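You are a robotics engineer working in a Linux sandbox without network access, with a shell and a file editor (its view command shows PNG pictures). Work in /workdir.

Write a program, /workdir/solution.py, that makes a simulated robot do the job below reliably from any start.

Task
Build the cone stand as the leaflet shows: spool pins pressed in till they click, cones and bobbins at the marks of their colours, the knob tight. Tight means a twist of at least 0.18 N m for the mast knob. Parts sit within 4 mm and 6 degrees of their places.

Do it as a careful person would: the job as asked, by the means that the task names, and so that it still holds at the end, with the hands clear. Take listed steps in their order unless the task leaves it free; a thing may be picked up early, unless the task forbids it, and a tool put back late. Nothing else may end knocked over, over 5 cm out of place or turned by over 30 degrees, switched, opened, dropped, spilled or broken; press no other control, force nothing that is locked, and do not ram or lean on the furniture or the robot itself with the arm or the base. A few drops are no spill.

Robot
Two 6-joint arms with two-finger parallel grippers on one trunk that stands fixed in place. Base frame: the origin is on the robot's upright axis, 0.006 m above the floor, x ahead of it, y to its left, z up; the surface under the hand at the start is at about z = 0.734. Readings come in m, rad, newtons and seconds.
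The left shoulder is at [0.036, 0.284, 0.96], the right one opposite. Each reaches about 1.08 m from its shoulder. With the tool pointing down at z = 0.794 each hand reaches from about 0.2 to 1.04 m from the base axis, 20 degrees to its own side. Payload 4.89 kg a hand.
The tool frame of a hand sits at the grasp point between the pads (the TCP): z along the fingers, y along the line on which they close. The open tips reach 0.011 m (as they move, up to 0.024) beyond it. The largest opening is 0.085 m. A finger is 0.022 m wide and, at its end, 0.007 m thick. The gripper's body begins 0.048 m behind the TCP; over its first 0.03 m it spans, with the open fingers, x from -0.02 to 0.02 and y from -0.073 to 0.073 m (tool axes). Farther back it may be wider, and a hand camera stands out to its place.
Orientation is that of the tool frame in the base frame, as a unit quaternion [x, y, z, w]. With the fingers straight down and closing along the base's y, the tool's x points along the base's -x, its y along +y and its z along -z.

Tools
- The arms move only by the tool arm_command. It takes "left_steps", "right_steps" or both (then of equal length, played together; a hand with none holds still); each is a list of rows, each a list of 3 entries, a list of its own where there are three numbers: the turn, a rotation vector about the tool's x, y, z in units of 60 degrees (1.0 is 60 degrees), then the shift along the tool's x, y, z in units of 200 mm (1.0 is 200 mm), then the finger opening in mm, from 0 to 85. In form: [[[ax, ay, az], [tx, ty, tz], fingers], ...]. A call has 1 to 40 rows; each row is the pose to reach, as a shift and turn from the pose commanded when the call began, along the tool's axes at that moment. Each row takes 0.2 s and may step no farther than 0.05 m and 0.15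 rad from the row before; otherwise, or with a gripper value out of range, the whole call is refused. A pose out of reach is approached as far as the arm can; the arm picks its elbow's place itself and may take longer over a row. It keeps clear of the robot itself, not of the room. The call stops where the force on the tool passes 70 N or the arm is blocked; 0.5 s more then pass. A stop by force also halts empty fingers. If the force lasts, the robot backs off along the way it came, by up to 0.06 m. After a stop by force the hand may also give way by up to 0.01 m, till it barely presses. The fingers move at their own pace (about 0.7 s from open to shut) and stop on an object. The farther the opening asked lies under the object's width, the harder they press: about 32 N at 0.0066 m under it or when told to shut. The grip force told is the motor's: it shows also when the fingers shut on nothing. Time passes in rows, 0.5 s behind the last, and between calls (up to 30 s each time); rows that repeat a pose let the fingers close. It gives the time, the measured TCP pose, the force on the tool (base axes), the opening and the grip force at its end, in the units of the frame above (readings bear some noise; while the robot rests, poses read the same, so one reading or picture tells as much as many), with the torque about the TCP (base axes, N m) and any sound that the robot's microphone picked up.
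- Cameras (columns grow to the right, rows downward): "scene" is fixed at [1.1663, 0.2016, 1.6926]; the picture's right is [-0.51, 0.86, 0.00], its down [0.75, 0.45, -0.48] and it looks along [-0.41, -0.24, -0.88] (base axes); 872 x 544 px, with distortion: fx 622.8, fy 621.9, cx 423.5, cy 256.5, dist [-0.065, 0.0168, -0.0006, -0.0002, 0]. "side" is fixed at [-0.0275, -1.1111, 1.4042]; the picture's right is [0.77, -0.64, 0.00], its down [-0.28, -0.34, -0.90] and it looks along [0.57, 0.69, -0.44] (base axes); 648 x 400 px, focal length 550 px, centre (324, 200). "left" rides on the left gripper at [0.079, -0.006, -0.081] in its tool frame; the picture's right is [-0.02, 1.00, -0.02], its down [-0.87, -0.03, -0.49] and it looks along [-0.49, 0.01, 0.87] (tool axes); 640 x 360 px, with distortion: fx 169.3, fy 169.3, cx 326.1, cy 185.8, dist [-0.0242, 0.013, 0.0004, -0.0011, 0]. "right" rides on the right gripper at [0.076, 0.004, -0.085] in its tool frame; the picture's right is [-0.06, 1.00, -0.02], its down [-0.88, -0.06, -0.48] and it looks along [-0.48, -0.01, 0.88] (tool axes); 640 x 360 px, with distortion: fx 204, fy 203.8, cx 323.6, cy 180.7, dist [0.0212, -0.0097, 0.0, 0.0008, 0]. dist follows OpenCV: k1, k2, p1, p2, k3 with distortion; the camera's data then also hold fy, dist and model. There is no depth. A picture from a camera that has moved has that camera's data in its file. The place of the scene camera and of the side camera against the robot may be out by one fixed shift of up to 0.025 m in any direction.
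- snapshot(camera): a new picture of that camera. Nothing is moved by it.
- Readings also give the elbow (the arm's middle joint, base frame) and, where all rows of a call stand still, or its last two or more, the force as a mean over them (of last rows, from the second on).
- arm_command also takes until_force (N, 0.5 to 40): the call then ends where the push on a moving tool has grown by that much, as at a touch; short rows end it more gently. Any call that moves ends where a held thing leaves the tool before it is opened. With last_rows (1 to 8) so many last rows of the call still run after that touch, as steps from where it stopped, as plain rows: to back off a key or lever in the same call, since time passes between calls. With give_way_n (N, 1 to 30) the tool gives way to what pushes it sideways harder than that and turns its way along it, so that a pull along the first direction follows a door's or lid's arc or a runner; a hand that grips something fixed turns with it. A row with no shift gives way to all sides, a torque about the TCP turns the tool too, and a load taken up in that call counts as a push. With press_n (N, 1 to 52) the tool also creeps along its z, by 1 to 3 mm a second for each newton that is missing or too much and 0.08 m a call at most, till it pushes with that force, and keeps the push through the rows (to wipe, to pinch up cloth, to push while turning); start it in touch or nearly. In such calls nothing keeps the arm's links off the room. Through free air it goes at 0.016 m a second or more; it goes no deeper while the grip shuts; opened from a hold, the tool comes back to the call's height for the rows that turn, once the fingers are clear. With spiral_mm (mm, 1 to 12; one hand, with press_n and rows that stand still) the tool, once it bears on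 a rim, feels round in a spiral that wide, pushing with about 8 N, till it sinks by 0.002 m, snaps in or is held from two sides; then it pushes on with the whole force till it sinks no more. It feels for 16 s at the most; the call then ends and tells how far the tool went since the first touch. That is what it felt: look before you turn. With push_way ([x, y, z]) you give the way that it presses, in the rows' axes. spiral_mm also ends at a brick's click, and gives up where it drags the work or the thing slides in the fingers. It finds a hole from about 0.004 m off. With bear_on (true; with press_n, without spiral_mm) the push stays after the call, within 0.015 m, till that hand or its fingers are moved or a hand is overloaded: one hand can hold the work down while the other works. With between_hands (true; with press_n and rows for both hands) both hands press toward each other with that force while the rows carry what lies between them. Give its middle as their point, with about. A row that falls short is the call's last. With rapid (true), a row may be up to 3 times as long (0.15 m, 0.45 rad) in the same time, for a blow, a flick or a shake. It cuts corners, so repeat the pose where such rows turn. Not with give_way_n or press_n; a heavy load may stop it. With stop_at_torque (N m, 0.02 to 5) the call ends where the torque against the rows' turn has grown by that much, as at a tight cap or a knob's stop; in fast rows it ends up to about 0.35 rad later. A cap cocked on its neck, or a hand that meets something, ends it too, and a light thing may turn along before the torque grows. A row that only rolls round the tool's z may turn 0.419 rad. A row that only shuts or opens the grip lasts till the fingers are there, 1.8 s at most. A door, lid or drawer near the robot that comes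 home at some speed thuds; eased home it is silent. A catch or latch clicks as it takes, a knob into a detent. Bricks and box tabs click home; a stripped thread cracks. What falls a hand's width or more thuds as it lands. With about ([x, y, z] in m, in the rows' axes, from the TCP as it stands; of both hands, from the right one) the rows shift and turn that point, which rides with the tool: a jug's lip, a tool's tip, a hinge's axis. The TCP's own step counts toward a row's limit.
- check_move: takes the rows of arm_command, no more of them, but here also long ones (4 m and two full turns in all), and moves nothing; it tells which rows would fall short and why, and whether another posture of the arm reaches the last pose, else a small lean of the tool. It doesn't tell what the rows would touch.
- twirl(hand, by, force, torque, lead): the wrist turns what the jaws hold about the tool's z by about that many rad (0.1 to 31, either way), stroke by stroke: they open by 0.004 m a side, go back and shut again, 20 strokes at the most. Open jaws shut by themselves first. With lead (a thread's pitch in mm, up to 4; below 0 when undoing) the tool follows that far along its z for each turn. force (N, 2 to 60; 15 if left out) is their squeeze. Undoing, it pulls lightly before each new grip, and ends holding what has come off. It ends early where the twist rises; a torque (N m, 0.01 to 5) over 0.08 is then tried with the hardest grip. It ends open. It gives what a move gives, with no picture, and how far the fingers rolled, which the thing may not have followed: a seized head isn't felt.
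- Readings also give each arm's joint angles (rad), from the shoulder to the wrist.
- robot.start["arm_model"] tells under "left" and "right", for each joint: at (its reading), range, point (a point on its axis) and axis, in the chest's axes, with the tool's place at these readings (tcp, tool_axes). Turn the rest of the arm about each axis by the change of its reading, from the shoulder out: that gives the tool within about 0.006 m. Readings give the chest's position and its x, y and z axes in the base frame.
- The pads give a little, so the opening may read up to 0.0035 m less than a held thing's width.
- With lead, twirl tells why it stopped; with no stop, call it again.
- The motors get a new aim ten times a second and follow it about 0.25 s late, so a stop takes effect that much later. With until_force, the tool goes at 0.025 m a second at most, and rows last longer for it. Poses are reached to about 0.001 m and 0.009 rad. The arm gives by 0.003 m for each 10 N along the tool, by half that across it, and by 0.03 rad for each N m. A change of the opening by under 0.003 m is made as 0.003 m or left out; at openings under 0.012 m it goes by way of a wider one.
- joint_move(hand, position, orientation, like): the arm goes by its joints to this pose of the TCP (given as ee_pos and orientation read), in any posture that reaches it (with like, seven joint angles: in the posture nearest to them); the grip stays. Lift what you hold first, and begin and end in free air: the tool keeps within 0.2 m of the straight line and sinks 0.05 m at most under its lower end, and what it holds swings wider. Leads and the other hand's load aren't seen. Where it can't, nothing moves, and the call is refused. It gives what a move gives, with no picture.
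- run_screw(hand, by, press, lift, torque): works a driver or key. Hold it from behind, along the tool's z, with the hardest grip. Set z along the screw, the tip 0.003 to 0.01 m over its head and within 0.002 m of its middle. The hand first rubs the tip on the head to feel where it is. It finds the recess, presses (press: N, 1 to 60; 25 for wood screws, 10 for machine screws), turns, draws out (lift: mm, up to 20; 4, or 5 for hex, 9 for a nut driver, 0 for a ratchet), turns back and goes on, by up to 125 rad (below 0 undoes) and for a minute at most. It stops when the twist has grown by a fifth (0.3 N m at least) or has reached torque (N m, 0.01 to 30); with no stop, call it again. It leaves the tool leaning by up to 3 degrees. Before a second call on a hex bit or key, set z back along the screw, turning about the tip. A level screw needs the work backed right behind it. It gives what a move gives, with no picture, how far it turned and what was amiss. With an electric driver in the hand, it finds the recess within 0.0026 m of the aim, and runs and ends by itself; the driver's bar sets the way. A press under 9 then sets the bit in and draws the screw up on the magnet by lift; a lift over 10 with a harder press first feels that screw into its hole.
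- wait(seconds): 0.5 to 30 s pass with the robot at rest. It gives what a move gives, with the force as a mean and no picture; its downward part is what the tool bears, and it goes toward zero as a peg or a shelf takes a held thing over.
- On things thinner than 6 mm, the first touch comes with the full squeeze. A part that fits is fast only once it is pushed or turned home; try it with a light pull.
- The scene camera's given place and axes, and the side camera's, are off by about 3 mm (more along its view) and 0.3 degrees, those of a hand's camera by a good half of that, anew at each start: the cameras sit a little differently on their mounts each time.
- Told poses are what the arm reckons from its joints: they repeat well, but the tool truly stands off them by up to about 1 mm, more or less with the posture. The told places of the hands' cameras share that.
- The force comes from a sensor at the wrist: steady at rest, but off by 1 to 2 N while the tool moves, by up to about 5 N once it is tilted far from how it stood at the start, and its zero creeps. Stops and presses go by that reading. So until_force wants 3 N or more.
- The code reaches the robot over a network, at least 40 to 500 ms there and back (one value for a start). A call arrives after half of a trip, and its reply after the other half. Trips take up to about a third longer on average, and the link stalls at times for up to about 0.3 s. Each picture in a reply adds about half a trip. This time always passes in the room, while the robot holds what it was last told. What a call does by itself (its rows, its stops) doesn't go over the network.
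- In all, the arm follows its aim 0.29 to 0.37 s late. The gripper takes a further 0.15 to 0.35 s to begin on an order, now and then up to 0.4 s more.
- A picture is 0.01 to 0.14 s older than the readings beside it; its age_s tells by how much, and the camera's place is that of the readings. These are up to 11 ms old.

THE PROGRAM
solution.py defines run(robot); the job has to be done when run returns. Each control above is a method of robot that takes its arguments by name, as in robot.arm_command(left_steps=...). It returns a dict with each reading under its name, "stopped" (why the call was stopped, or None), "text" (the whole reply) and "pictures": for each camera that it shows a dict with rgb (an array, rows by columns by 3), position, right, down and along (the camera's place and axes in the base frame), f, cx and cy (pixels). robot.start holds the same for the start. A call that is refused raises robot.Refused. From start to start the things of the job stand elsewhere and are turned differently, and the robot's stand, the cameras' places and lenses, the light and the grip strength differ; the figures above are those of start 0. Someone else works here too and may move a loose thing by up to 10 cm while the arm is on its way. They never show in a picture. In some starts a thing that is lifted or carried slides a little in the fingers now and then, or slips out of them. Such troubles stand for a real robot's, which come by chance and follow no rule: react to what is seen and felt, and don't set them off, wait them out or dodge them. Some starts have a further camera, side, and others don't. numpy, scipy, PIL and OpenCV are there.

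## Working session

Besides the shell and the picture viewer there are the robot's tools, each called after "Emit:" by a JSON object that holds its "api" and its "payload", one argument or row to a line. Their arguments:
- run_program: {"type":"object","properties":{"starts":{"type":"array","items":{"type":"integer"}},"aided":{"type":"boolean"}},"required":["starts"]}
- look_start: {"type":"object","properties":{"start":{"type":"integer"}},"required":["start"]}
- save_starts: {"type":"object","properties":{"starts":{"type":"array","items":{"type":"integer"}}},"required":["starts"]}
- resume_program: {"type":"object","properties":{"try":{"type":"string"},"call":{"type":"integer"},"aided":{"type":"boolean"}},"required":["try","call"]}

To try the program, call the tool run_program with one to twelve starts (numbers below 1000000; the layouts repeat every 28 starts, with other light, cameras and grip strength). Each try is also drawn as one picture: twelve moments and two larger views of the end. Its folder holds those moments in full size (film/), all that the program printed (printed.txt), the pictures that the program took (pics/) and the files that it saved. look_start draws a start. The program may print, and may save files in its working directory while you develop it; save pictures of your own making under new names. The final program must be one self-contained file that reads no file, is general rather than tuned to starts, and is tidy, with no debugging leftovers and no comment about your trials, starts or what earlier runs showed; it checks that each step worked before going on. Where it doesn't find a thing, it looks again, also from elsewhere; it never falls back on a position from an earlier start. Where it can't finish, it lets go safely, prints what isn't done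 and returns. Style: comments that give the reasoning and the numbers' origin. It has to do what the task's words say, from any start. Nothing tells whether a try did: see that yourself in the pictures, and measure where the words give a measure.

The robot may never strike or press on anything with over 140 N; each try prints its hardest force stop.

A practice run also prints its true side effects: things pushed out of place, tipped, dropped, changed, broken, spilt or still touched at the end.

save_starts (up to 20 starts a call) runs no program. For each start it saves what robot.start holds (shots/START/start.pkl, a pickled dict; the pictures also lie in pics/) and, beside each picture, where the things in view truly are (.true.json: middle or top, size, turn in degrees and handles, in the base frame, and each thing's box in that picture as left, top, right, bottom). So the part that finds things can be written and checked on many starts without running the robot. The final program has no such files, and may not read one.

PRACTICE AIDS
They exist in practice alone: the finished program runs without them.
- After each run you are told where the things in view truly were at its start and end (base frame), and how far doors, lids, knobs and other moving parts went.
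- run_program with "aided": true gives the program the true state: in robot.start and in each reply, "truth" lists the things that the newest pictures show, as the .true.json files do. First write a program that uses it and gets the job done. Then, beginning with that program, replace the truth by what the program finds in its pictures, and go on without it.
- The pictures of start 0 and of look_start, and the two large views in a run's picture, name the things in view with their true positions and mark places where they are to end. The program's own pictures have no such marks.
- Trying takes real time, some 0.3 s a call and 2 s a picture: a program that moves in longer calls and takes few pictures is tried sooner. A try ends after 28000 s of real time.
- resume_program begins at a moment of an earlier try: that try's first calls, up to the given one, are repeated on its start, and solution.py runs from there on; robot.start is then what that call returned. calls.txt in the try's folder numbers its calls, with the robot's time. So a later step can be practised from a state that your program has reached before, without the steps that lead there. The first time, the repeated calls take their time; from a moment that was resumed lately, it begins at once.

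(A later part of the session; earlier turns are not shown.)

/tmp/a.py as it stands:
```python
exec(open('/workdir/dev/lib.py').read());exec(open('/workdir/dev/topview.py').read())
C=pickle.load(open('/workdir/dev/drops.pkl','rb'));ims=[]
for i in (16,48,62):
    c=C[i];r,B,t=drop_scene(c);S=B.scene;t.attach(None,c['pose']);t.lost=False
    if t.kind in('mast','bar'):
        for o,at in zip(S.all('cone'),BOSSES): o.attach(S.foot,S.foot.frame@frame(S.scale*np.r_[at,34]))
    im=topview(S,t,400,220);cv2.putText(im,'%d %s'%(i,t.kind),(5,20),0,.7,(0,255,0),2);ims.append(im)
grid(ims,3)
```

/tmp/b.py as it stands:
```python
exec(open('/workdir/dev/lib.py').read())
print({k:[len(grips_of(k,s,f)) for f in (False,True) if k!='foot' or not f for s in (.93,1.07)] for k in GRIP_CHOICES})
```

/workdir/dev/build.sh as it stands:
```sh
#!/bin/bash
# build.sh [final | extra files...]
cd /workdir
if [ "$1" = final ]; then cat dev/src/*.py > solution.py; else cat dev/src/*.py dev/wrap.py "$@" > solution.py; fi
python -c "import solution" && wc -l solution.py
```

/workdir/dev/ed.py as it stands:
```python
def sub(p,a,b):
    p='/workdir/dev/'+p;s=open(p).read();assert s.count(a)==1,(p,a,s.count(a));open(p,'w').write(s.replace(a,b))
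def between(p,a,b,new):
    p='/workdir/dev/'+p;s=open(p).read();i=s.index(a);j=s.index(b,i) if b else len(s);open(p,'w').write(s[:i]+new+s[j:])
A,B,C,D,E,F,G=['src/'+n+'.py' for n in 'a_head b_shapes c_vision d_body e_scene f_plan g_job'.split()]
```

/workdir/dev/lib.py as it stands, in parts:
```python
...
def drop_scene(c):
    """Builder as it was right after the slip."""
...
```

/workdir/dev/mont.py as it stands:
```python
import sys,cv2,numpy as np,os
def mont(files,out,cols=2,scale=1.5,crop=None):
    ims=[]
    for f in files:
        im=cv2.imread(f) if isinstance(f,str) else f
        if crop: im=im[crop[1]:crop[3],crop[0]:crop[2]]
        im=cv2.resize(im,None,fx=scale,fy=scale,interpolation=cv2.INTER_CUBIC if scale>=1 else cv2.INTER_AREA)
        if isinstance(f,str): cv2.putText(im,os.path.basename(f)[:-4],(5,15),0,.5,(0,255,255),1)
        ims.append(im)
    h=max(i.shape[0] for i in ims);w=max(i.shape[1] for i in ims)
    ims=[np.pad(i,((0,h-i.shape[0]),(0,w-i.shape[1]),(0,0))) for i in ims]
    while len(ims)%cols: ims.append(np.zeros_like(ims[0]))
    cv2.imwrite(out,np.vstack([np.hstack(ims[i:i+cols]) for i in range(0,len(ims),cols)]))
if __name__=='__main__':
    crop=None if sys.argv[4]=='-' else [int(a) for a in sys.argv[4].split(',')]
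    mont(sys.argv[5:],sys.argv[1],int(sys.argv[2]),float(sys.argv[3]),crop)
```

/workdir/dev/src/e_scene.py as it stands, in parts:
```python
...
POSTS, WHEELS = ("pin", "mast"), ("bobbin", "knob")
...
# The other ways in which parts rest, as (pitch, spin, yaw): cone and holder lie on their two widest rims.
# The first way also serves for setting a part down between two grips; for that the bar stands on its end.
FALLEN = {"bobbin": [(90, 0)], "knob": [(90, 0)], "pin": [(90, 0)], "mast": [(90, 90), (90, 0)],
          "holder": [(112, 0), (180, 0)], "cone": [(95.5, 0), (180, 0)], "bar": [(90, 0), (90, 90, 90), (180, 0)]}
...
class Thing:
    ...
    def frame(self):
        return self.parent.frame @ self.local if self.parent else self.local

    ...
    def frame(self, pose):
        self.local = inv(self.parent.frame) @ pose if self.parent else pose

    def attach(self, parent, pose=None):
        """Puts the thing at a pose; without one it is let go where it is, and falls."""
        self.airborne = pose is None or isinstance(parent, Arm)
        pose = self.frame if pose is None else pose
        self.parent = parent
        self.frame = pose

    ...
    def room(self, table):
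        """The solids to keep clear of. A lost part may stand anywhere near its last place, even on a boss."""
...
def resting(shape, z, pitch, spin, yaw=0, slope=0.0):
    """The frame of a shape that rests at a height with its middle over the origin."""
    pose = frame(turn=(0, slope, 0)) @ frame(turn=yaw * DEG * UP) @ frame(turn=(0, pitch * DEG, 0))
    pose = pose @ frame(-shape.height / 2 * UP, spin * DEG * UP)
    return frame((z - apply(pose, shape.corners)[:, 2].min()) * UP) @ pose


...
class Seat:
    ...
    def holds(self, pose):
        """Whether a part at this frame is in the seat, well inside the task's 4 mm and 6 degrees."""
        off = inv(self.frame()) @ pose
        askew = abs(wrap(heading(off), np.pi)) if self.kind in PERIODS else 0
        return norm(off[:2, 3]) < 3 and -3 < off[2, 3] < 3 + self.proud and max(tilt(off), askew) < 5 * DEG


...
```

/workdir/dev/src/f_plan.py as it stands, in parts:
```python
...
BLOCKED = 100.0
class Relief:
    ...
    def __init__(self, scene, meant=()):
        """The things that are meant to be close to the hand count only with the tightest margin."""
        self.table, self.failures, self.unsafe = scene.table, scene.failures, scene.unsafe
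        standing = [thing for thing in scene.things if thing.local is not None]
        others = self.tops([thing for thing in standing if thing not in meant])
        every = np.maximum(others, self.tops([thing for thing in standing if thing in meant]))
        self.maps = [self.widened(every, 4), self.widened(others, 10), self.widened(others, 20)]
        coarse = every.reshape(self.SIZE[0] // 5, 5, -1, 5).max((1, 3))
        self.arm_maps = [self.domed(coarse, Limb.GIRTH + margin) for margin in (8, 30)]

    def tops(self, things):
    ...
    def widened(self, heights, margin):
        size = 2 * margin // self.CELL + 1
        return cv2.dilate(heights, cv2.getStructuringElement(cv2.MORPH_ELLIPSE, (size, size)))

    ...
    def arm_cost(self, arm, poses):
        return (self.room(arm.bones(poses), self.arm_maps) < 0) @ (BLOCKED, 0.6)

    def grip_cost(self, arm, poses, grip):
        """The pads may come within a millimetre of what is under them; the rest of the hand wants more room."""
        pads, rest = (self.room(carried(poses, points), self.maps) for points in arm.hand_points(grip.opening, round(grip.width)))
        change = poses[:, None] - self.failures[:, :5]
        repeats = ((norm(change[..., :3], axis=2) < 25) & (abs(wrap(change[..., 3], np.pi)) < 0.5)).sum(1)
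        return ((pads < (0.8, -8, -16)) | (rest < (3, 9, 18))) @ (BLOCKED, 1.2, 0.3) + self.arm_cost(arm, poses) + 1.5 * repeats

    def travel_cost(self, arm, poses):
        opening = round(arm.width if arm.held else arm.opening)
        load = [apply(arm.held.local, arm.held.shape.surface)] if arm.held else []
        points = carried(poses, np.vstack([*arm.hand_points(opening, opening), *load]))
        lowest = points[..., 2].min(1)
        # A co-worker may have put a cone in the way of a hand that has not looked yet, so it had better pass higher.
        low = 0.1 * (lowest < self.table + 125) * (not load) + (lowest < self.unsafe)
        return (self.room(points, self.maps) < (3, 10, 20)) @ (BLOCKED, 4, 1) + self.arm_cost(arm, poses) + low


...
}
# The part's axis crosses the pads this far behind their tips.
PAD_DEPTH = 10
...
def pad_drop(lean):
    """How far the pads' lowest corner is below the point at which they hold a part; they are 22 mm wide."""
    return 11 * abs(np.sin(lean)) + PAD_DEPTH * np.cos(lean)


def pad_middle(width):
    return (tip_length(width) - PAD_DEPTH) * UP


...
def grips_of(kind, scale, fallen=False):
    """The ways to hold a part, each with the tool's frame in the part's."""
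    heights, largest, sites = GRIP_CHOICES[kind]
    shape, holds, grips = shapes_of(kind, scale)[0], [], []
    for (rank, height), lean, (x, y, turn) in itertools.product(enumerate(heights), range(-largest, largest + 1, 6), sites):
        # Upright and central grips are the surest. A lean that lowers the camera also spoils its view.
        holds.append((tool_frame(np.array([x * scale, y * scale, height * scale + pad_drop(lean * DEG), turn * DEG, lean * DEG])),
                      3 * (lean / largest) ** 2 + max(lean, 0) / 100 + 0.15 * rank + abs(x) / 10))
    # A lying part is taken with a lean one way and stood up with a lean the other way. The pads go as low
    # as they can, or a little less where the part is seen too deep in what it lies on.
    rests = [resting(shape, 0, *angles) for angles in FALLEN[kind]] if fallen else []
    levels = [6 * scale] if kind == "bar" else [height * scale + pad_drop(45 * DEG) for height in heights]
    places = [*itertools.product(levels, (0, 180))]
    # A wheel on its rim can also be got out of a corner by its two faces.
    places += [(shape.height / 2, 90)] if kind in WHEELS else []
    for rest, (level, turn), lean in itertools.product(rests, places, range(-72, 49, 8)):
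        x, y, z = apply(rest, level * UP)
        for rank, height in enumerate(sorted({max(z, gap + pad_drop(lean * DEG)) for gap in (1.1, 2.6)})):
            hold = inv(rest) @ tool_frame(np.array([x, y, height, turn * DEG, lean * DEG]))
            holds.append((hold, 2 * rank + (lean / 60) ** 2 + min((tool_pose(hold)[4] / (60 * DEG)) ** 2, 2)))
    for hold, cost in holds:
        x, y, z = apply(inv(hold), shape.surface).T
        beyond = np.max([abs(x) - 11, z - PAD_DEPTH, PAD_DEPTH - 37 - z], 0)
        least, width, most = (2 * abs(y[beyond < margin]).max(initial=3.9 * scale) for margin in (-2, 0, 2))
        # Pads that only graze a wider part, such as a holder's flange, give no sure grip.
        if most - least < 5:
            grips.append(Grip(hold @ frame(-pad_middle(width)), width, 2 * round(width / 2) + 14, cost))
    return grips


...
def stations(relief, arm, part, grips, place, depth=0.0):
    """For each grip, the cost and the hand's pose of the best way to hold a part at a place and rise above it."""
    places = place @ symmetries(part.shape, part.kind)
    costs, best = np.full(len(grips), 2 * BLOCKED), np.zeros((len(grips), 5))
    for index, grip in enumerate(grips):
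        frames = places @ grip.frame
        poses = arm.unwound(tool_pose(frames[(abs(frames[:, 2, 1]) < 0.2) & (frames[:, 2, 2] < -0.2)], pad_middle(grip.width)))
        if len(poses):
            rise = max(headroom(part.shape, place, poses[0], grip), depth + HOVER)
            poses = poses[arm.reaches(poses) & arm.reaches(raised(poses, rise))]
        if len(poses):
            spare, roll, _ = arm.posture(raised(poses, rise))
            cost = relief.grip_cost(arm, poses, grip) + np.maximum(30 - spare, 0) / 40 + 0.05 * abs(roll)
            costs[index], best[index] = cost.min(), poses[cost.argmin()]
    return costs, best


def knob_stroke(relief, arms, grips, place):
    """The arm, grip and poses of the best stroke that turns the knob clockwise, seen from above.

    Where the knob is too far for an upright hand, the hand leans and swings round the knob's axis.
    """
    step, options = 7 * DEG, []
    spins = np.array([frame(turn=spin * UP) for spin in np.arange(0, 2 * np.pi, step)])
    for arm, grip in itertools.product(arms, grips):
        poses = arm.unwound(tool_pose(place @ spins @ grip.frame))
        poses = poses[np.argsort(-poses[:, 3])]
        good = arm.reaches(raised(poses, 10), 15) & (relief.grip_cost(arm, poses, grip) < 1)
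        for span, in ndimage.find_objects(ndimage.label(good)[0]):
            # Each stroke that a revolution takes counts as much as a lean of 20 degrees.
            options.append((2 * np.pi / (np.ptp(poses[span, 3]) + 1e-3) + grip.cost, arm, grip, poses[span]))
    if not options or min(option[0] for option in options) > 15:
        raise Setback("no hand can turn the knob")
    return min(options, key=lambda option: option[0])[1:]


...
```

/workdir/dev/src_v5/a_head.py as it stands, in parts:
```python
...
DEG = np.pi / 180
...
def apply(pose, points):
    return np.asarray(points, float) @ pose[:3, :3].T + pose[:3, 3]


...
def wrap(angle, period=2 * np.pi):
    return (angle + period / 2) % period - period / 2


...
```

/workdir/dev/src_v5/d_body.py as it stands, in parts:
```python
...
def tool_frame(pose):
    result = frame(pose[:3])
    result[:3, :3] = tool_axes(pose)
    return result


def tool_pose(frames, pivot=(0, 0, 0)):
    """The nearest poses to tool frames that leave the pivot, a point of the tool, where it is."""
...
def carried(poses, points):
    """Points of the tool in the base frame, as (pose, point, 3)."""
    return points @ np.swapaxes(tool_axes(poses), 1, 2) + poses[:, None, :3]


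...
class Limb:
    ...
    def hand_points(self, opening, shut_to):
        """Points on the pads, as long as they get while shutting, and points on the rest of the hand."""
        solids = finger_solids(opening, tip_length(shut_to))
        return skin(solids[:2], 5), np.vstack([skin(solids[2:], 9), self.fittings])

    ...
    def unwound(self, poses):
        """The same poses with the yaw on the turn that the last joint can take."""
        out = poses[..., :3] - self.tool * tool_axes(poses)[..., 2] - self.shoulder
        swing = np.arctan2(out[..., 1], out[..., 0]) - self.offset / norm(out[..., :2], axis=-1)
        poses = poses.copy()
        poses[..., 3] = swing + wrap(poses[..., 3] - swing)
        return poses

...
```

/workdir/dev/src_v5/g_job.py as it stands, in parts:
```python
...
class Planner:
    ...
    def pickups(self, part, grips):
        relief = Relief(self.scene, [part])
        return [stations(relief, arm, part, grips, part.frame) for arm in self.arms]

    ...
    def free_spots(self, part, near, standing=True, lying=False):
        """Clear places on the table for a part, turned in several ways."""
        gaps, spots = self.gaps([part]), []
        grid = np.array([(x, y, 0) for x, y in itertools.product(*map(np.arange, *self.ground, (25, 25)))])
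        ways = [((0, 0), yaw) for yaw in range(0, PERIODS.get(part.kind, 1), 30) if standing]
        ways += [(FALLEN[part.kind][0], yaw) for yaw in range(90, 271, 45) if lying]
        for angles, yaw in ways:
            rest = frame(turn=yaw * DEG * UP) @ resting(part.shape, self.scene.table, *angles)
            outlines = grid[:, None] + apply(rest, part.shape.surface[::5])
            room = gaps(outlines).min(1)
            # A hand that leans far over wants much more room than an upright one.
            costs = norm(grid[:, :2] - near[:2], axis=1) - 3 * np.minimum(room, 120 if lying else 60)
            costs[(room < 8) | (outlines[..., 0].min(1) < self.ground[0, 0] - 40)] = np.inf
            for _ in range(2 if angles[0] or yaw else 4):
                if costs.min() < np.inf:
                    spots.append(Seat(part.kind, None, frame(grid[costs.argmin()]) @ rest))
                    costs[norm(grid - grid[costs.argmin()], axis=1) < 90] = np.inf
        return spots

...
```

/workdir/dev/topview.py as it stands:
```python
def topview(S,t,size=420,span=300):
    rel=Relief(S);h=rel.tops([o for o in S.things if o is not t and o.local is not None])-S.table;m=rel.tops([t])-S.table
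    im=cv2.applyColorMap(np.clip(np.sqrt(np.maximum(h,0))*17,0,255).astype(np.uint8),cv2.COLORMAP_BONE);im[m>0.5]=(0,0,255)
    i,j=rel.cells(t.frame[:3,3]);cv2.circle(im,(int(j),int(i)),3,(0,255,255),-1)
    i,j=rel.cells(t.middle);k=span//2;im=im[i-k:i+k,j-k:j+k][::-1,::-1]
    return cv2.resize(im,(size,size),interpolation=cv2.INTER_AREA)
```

View /workdir/v/m.png

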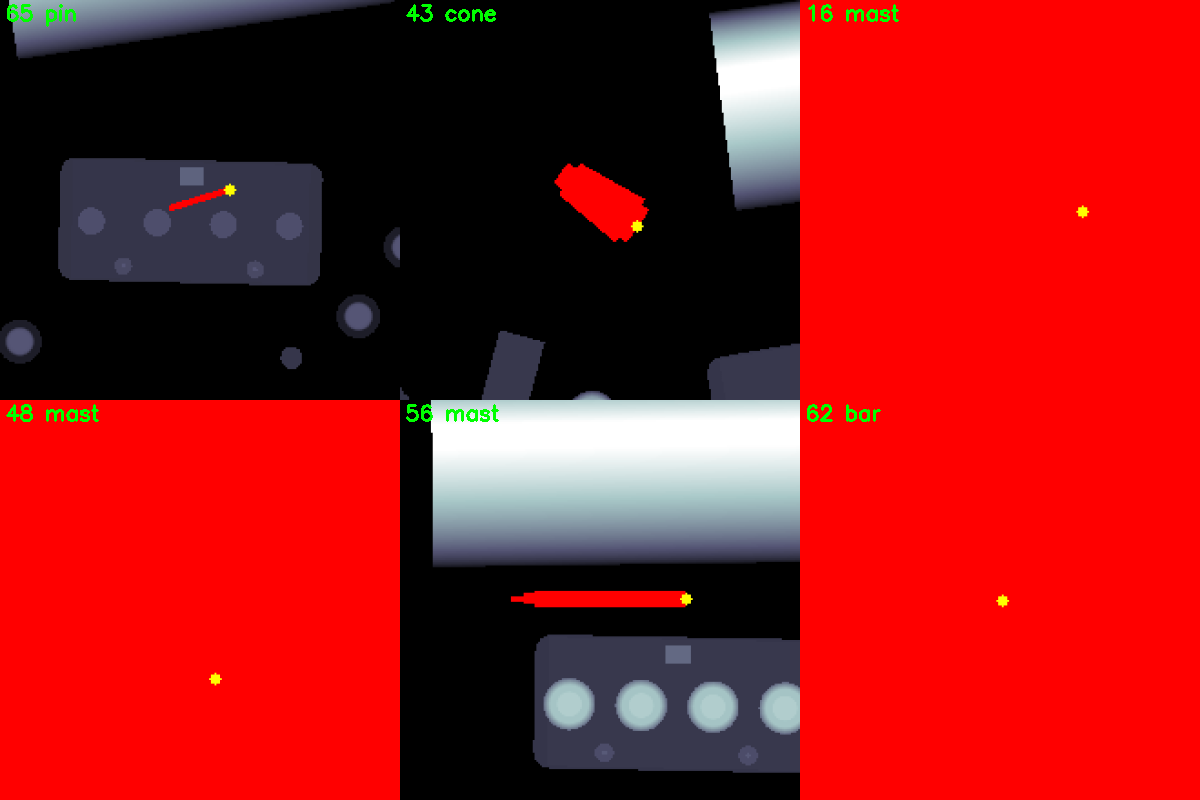

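```bash
cd /workdir; export OMP_NUM_THREADS=1; sed -i 's/im\[m>0\]/im[m>0.5]/' dev/topview.py; sed -i 's/(65,43,16,48,56,62)/(16,48,62)/' /tmp/a.py; python /tmp/a.py 2>&1 | grep -v Deprec; grep -n WHEELS dev/src/*.py
```

```text
dev/src/e_scene.py:14:POSTS, WHEELS = ("pin", "mast"), ("bobbin", "knob")
dev/src/f_plan.py:150:    places += [(shape.height / 2, 90)] if kind in WHEELS else []
dev/src/f_plan.py:170:    return np.array(spins + [flip @ spin for spin in spins if kind in (*WHEELS, "pin")])
```

View /workdir/v/m.png

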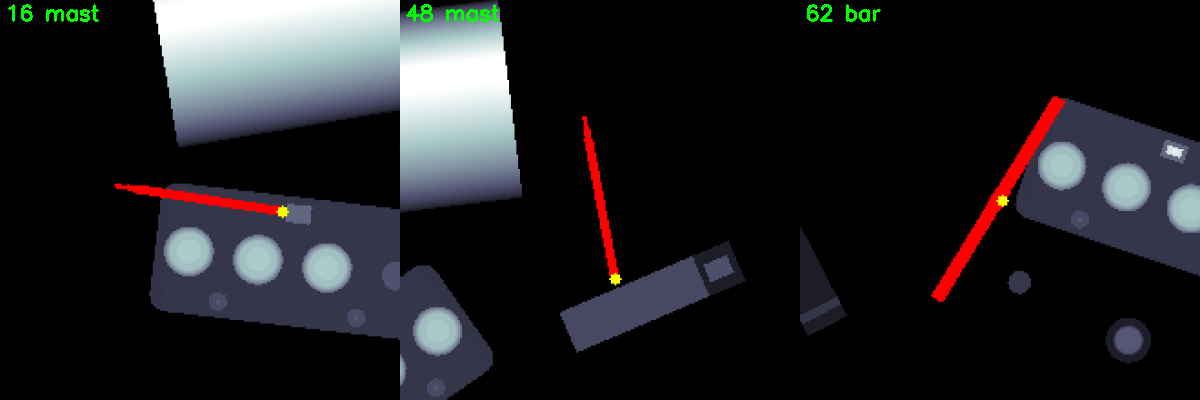

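```bash
cd /workdir; export OMP_NUM_THREADS=1; cat > /tmp/e.py <<'E'
exec(open('/workdir/dev/ed.py').read())
between(F,'''    rests = [resting(shape, 0, *angles)''','''    for hold, cost in holds:''','''    rests = [resting(shape, 0, *angles) for angles in FALLEN[kind]] if fallen else []
    for rest, lean in itertools.product(rests, range(-72, 49, 8)):
        # A wheel on its rim can also be got out of a corner by its two faces.
        for (along, level, toll), turn in itertools.product(LYING_SITES[kind], (0, 180, 90) if kind in WHEELS else (0, 180)):
            x, y, z = apply(rest, (along * scale, 0, level * scale)) * ((0, 0, 1) if turn == 90 else 1)
            for rank, height in enumerate(sorted({max(z, gap + pad_drop(lean * DEG)) for gap in (1.1, 2.6)})):
                hold = inv(rest) @ tool_frame(np.array([x, y, height, turn * DEG, lean * DEG]))
                holds.append((hold, toll + 2 * rank + (lean / 60) ** 2 + min((tool_pose(hold)[4] / (60 * DEG)) ** 2, 2)))
''')
sub(F,'''# The part's axis crosses the pads''','''# Where the pads' middle may sit on a lying part, as (x, z, cost); the costly sites serve to get it out into the open.
LYING_SITES = {
    "bobbin": [(0, 17, 0)],
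    "knob": [(0, 17, 0)],
    "pin": [(0, 50, 0), (0, 60, 0), (0, 69, 0)],
    "holder": [(0, 24, 0), (0, 28, 0), (0, 34, 0)],
    "cone": [(0, 67, 0), (0, 77, 0), (0, 85, 0), (0, 35, 3)],
    "mast": [(0, 120, 0), (0, 140, 0), (0, 155, 0), (0, 80, 3), (0, 30, 5)],
    "bar": [(0, 6, 0), (-60, 6, 5), (60, 6, 5)],
}
# The part's axis crosses the pads''')
sub(F,'''        every = np.maximum(others, self.tops([thing for thing in standing if thing in meant]))
        self.maps = [self.widened(every, 4), self.widened(others, 10), self.widened(others, 20)]
        coarse = every.reshape''','''        self.bare = np.maximum(others, self.tops([thing for thing in standing if thing in meant]))
        self.maps = [self.widened(self.bare, 4), self.widened(others, 10), self.widened(others, 20)]
        coarse = self.bare.reshape''')
between(F,'''        """The pads may come within''','''    def travel_cost''','''        """The pads may come within a millimetre of what is under them, and at a pinch brush past what is beside them.

        The rest of the hand wants more room.
        """
        pads, rest = (carried(poses, points) for points in arm.hand_points(grip.opening, round(grip.width)))
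        close = self.room(rest, self.maps) < (3, 9, 18)
        blocked = close[:, 0] | (self.room(pads, [self.bare])[:, 0] < 0.8)
        close |= self.room(pads, self.maps) < (0.8, -8, -16)
        change = poses[:, None] - self.failures[:, :5]
        repeats = ((norm(change[..., :3], axis=2) < 25) & (abs(wrap(change[..., 3], np.pi)) < 0.5)).sum(1)
        return BLOCKED * blocked + close @ (8, 1.2, 0.3) + self.arm_cost(arm, poses) + 1.5 * repeats

''')
sub(F,'''knob_stroke(relief''','''knob_stroke(relief''')
E
python /tmp/e.py; python /tmp/b.py; timeout 570 python dev/fallplan.py 65 43 16 48 56 62 57 17 15 34 18 66 36 26 8 53 2>&1 | grep -v Deprec | cut -c1-130
```

```text
{'bobbin': [39, 39, 135, 135], 'knob': [39, 39, 135, 132], 'pin': [63, 63, 255, 255], 'holder': [51, 51, 367, 338], 'cone': [51, 51, 337, 329], 'mast': [126, 126, 766, 766], 'bar': [150, 150, 630, 630], 'foot': [26, 26]}
65 pin t90 low13.4 (836,24): r c10.7 l-48>seat cpu 15
43 cone t94 low-2.5 (1054,320): FAIL cpu 12
16 mast t90 low14.0 (945,-9): FAIL cpu 19
48 mast t91 low-5.8 (1083,-353): FAIL cpu 16
56 mast t90 low-0.6 (982,114): FAIL cpu 16
62 bar t106 low2.1 (828,167): CLEAR knob r c0.0 l0>t0 FAIL cpu 55
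57 bobbin t90 low-0.1 (746,39): l c5.2 l0>t90 r c1.2 l-48>seat cpu 13
17 bobbin t91 low-0.2 (715,-118): r c4.6 l-23>t90 r c1.2 l-48>seat cpu 11
15 holder t112 low-0.2 (891,-548): r c6.2 l-0>t112 r c2.1 l-56>seat cpu 18
34 holder t113 low-1.0 (720,-111): CLEAR knob r c1.6 l0>t0 r c6.3 l-9>t112 r c2.2 l-56>seat cpu 48
18 pin t90 low0.1 (885,-371): r c1.5 l-40>seat cpu 3
66 pin t90 low0.2 (969,271): l c5.9 l-8>t90 l c1.1 l-48>seat cpu 23
36 cone t93 low-2.1 (644,301): l c1.4 l-38>seat cpu 2
26 mast t96 low-0.4 (944,-284): r c5.4 l10>t90 l c1.2 l-48>seat cpu 14
8 bar t92 low-1.0 (806,234): l c6.7 l-16>t90 r c0.7 l72>seat cpu 33
53 bar t176 low-1.3 (704,383): l c5.8 l28>t90 l c1.6 l40>seat cpu 32
```

```bash
cd /workdir; export OMP_NUM_THREADS=1; cat > /tmp/e.py <<'E'
exec(open('/workdir/dev/ed.py').read())
sub(F,'''        poses = arm.unwound(tool_pose(frames[(abs(frames[:, 2, 1]) < 0.2) & (frames[:, 2, 2] < -0.2)], pad_middle(grip.width)))
''','''        # The fingers point downward and close along a level line; they square a part that is askew by up to 20 degrees.
        askew = np.where(frames[:, 2, 2] < -0.2, abs(frames[:, 2, 1]), 1)
        poses = arm.unwound(tool_pose(frames[askew < np.clip(askew.min() + 0.02, 0.2, 0.35)], pad_middle(grip.width)))
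''')
E
python /tmp/e.py; python - <<'E'
import pickle
C=pickle.load(open('/workdir/dev/drops.pkl','rb'))
for i,d in ((48,5),(43,2.4)): C[i]['pose'][2,3]+=d
pickle.dump(C,open('/workdir/dev/drops.pkl','wb'))
E
timeout 570 python dev/fallplan.py 48 62 43 2>&1 | grep -v Deprec | cut -c1-130; dev/sm 018 | grep -v -e 166 | grep -e == -e TWISTS -e THUMB -e THREAD | cut -c1-200; dev/lg 018_start159 | grep -B3 'leaflet is not' | cut -c1-220
```

```text
48 mast t91 low-0.8 (1083,-353): FAIL cpu 17
62 bar t106 low2.1 (828,167): l c12.9 l19>t90 r c0.7 l72>seat cpu 28
43 cone t94 low-0.1 (1054,320): FAIL cpu 12
== 018_start158
[344 961s]   THREAD bar calls 5 gap 1.1
[468 1297s] TWISTS (2.3)| (2.3)| (2.3)| (2.3)| (2.3)| (2.3)| (2.3)| (2.3)| (2.3)| (2.3)| (2.3)| (2.3)| (2.3)| (2.3)| (2.3)| (2.3)| 10 24 27 29 27 25 2
== 018_start159
[462 1152s] TWISTS (1.8)| (1.8)| (1.8)| (1.8)| (1.8)| (1.8)| (1.8)| (1.8)| (1.8)| (1.8)| (1.8)| (1.8)| (1.8)| (1.8)| (1.8)| (1.8)| (1.8)| (1.8)| (1.8)
== 018_start160
[439 1125s] TWISTS (5.8)| (5.8)| (5.8)| (5.8)| (5.8)| (5.8)| (5.8)| 16 21 26 30 32 (1.0)| o2 21 34 37 (0.1)| o4
== 018_start161
[429 1103s] TWISTS (5.9)| (5.9)| (5.9)| (5.9)| (5.9)| (5.9)| -2 1 17 14 8 0 14 27 29 32 (3.4)| o-1 21 19 12 2 8 19 32 35 (0.3)| o0
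== 018_start162
[425 1268s] TWISTS (2.4)| (2.4)| (2.4)| (2.4)| (2.4)| (2.4)| (2.4)| (2.4)| (2.4)| (2.4)| (2.4)| (2.4)| (2.4)| 2 17 22 18 14 12 (2.4)| 2 3 36 40 (0.2)|
== 018_start163
[395 964s] TWISTS (5.8)| (5.8)| (5.8)| (5.8)| (5.8)| (5.8)| -1 14 27 27 24 24 21 21 18 19 14 9 9 6 2 10 25 32 32 (2.1)| o-1 6 6 -1 1 19 27 36 (0.3)| o
== 018_start164
[275 734s]   THREAD mast calls 3 gap 1.4
[414 1110s] TWISTS (2.2)| (2.2)| (2.2)| (2.2)| (2.2)| (2.2)| (2.2)| (2.2)| (2.2)| (2.2)| (2.2)| (2.2)| (2.2)| (2.2)| (2.2)| (2.2)| (2.2)| 1 3 27 29 33
== 018_start165
[426 1082s] TWISTS (5.9)| (5.9)| (5.9)| (5.9)| (5.9)| (5.9)| 0 18 (5.9)| 1 3 40 43 (0.2)| o1 16 45 43 (0.1)| o1
== 018_start171
[577 1587s] TWISTS (1.7)| (1.7)| (1.7)| (1.7)| (1.7)| (1.7)| (1.7)| (1.7)| (1.7)| (1.7)| (1.7)| (1.7)| (1.7)| (1.7)| (1.7)| (1.7)| (1.7)| (1.7)| (1.7)
[135 353s]   confirm pin m0.71 sh0.80 [0.08 0.18 1.1 ] t0.1 
[135 353s] MOVE left holder cost 0.3 yaw -30 lean 12 grip [-3.  0. 34.] -> pin [896.  30. 764.] cpu 118
[140 369s]   refresh foo 62/54/0.3 lea 50/60/0.4 lea 74/59/6.9 rac 93/32/0.6 hol 81/100/0.5 hol 77/88/0.6 kno 88/100/0.3 foot  MISSED leaflet
[140 369s] SETBACK the leaflet is not where it was
[147 384s] things leaflet [1034. -196.  735.]; cpu 123
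[147 384s] MOVE left holder cost 0.3 yaw -30 lean 12 grip [-3.  0. 34.] -> pin [896.  30. 764.] cpu 125
[149 396s]   refresh foo 62/55/0.5 lea 50/60/1.1 lea 76/59/6.9 rac 92/32/0.7 hol 83/100/0.6 hol 78/87/0.6 kno 89/100/0.4 foot  MISSED leaflet
[149 396s] SETBACK the leaflet is not where it was
```

```bash
cd /workdir; export OMP_NUM_THREADS=1; cat > /tmp/a.py <<'E'
exec(open('/workdir/dev/lib.py').read())
C=pickle.load(open('/workdir/dev/drops.pkl','rb'))
for i in (48,43,16):
    c=C[i];r,B,t=drop_scene(c);S=B.scene;t.attach(None,c['pose']);t.lost=False
    print(t.frame[:3]);G=grips_of(t.kind,S.scale,True)
    for (cs,p),a in zip(B.planner.pickups(t,G),B.arms): k=cs.argmin();print(a.side,np.sort(cs)[:4],p[k],G[k].frame[:3,3])
E
python /tmp/a.py 2>&1 | grep -v Deprec
```

```text
[[  -0.01   -0.19    0.98  993.05]
 [  -0.      0.98    0.19 -369.6 ]
 [  -1.     -0.     -0.01  747.01]]
left [200. 200. 200. 200.] [0. 0. 0. 0. 0.] [ 12.38   0.   141.9 ]
right [0.01 0.01 0.14 0.14] [1061.43 -356.68  766.6     0.19    0.55] [-20.38   0.    69.36]
[[  -0.04   -0.82    0.57 1024.62]
 [  -0.06    0.57    0.82  277.98]
 [  -1.     -0.     -0.07  764.21]]
left [200. 200. 200. 200.] [0. 0. 0. 0. 0.] [ 8.42  0.   85.76]
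right [200. 200. 200. 200.] [0. 0. 0. 0. 0.] [ 8.42  0.   85.76]
[[  -0.01   -0.99    0.15  930.59]
 [   0.      0.15    0.99 -101.28]
 [  -1.      0.01   -0.    757.57]]
left [200. 200. 200. 200.] [0. 0. 0. 0. 0.] [ 12.38   0.   144.27]
right [110.16 110.16 110.16 110.16] [933.97 -79.69 776.26   1.42   0.56] [-18.71   0.    21.85]
```

```bash
cd /workdir; export OMP_NUM_THREADS=1; cat > /tmp/e.py <<'E'
exec(open('/workdir/dev/ed.py').read())
sub(G,'''        ways += [(FALLEN[part.kind][0], yaw) for yaw in range(90, 271, 45) if lying]
''','''        ways += [(angles, yaw) for angles in FALLEN[part.kind] for yaw in range(90, 271, 45) if lying and angles[0] < 180]
''')
sub(E,'''# The first way also serves for setting a part down between two grips; for that the bar stands on its end.
''','''# They also serve for setting a part down between two grips; an upturned bar is turned over by way of its end.
''')
E
python /tmp/e.py; timeout 570 python dev/fallplan.py 48 62 26 53 2>&1 | grep -v Deprec | cut -c1-130; cat dev/dry.py | head -20; timeout 400 python dev/dry.py 018_start159 2>&1 | tail -5 | cut -c1-200
```

```text
48 mast t91 low-0.8 (1083,-353): r c8.0 l-47>t90 l c1.2 l-40>seat cpu 35
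62 bar t106 low2.1 (828,167): l c12.9 l19>t90 r c0.7 l72>seat cpu 38
26 mast t96 low-0.4 (944,-284): r c5.4 l10>t90 l c1.2 l-48>seat cpu 27
53 bar t176 low-1.3 (704,383): l c5.8 l28>t90 l c1.6 l40>seat cpu 33
# dry run of planning + routes on a saved state with an ideal robot
exec(open('/workdir/dev/lib.py').read())
r=Replay(sys.argv[1])
for k in sorted(r.states)[:-1]:
    B=state_at(r,k);S=B.scene;empty=[s for s in S.seats if not s.part]
    if not empty: continue
    m=B.planner.choose(empty);a=m.arm;p=raised(m.pose,headroom(m.part.shape,m.part.frame,m.pose,m.grip));T=tool_frame(p)
    a.reading={**a.reading,a.side+'_ee_pos':T[:3,3]/1e3,a.side+'_orientation':Rotation.from_matrix(T[:3,:3]).as_quat(),a.side+'_gripper_width':m.grip.width/1e3}
    m.part.attach(a,a.frame@inv(m.grip.frame));a.held,a.grip=m.part,m.grip
    h=B.planner.holding_pose(a,m.seat);R=route(Relief(S),a,raised(h,m.seat.depth+HOVER))
    print(k,m.part,'%.1f'%m.cost,(R[:,2]-p[2]).round().astype(int),'d',int(norm((h-p)[:2])))
    m.part.attach(None);m.part.lost=True;a.held=None
    if m.part.kind=='mast': print([vantage(Relief(S),a,np.r_[m.part.middle[:2],S.table],y*DEG,l*DEG,290).round() for y,l in ((0,-16),(70,8))])
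 110 110 110 110 110  80  50  50] d 421
306 mast 0.4 [  0   0   0   0   0   0   0   0   0   0   0  30  60  60  60  60  60  60  60  60  60  60  60  60  60  32   4 -25 -25] d 357
[array([ 849., -458.,  986.,   -0.,   -0.]), array([ 789., -488.,  989.,    1.,    0.])]
318 bar 1.5 [  0   0   0   0   0   0   0   0  32  63  95 126 158 190 190 190 190 190 190 190 190 190 190 190 190 190 190 190 190 190 190 190 190 190] d 334
331 knob 0.7 [ 31  62  94 125 156 188 188 188 188 188 188 188 188 188 188 188 188] d 277
```

```bash
cd /workdir; dev/build.sh; rm -rf dev/src_v6; cp -r dev/src dev/src_v6
```

```text
2301 solution.py
```

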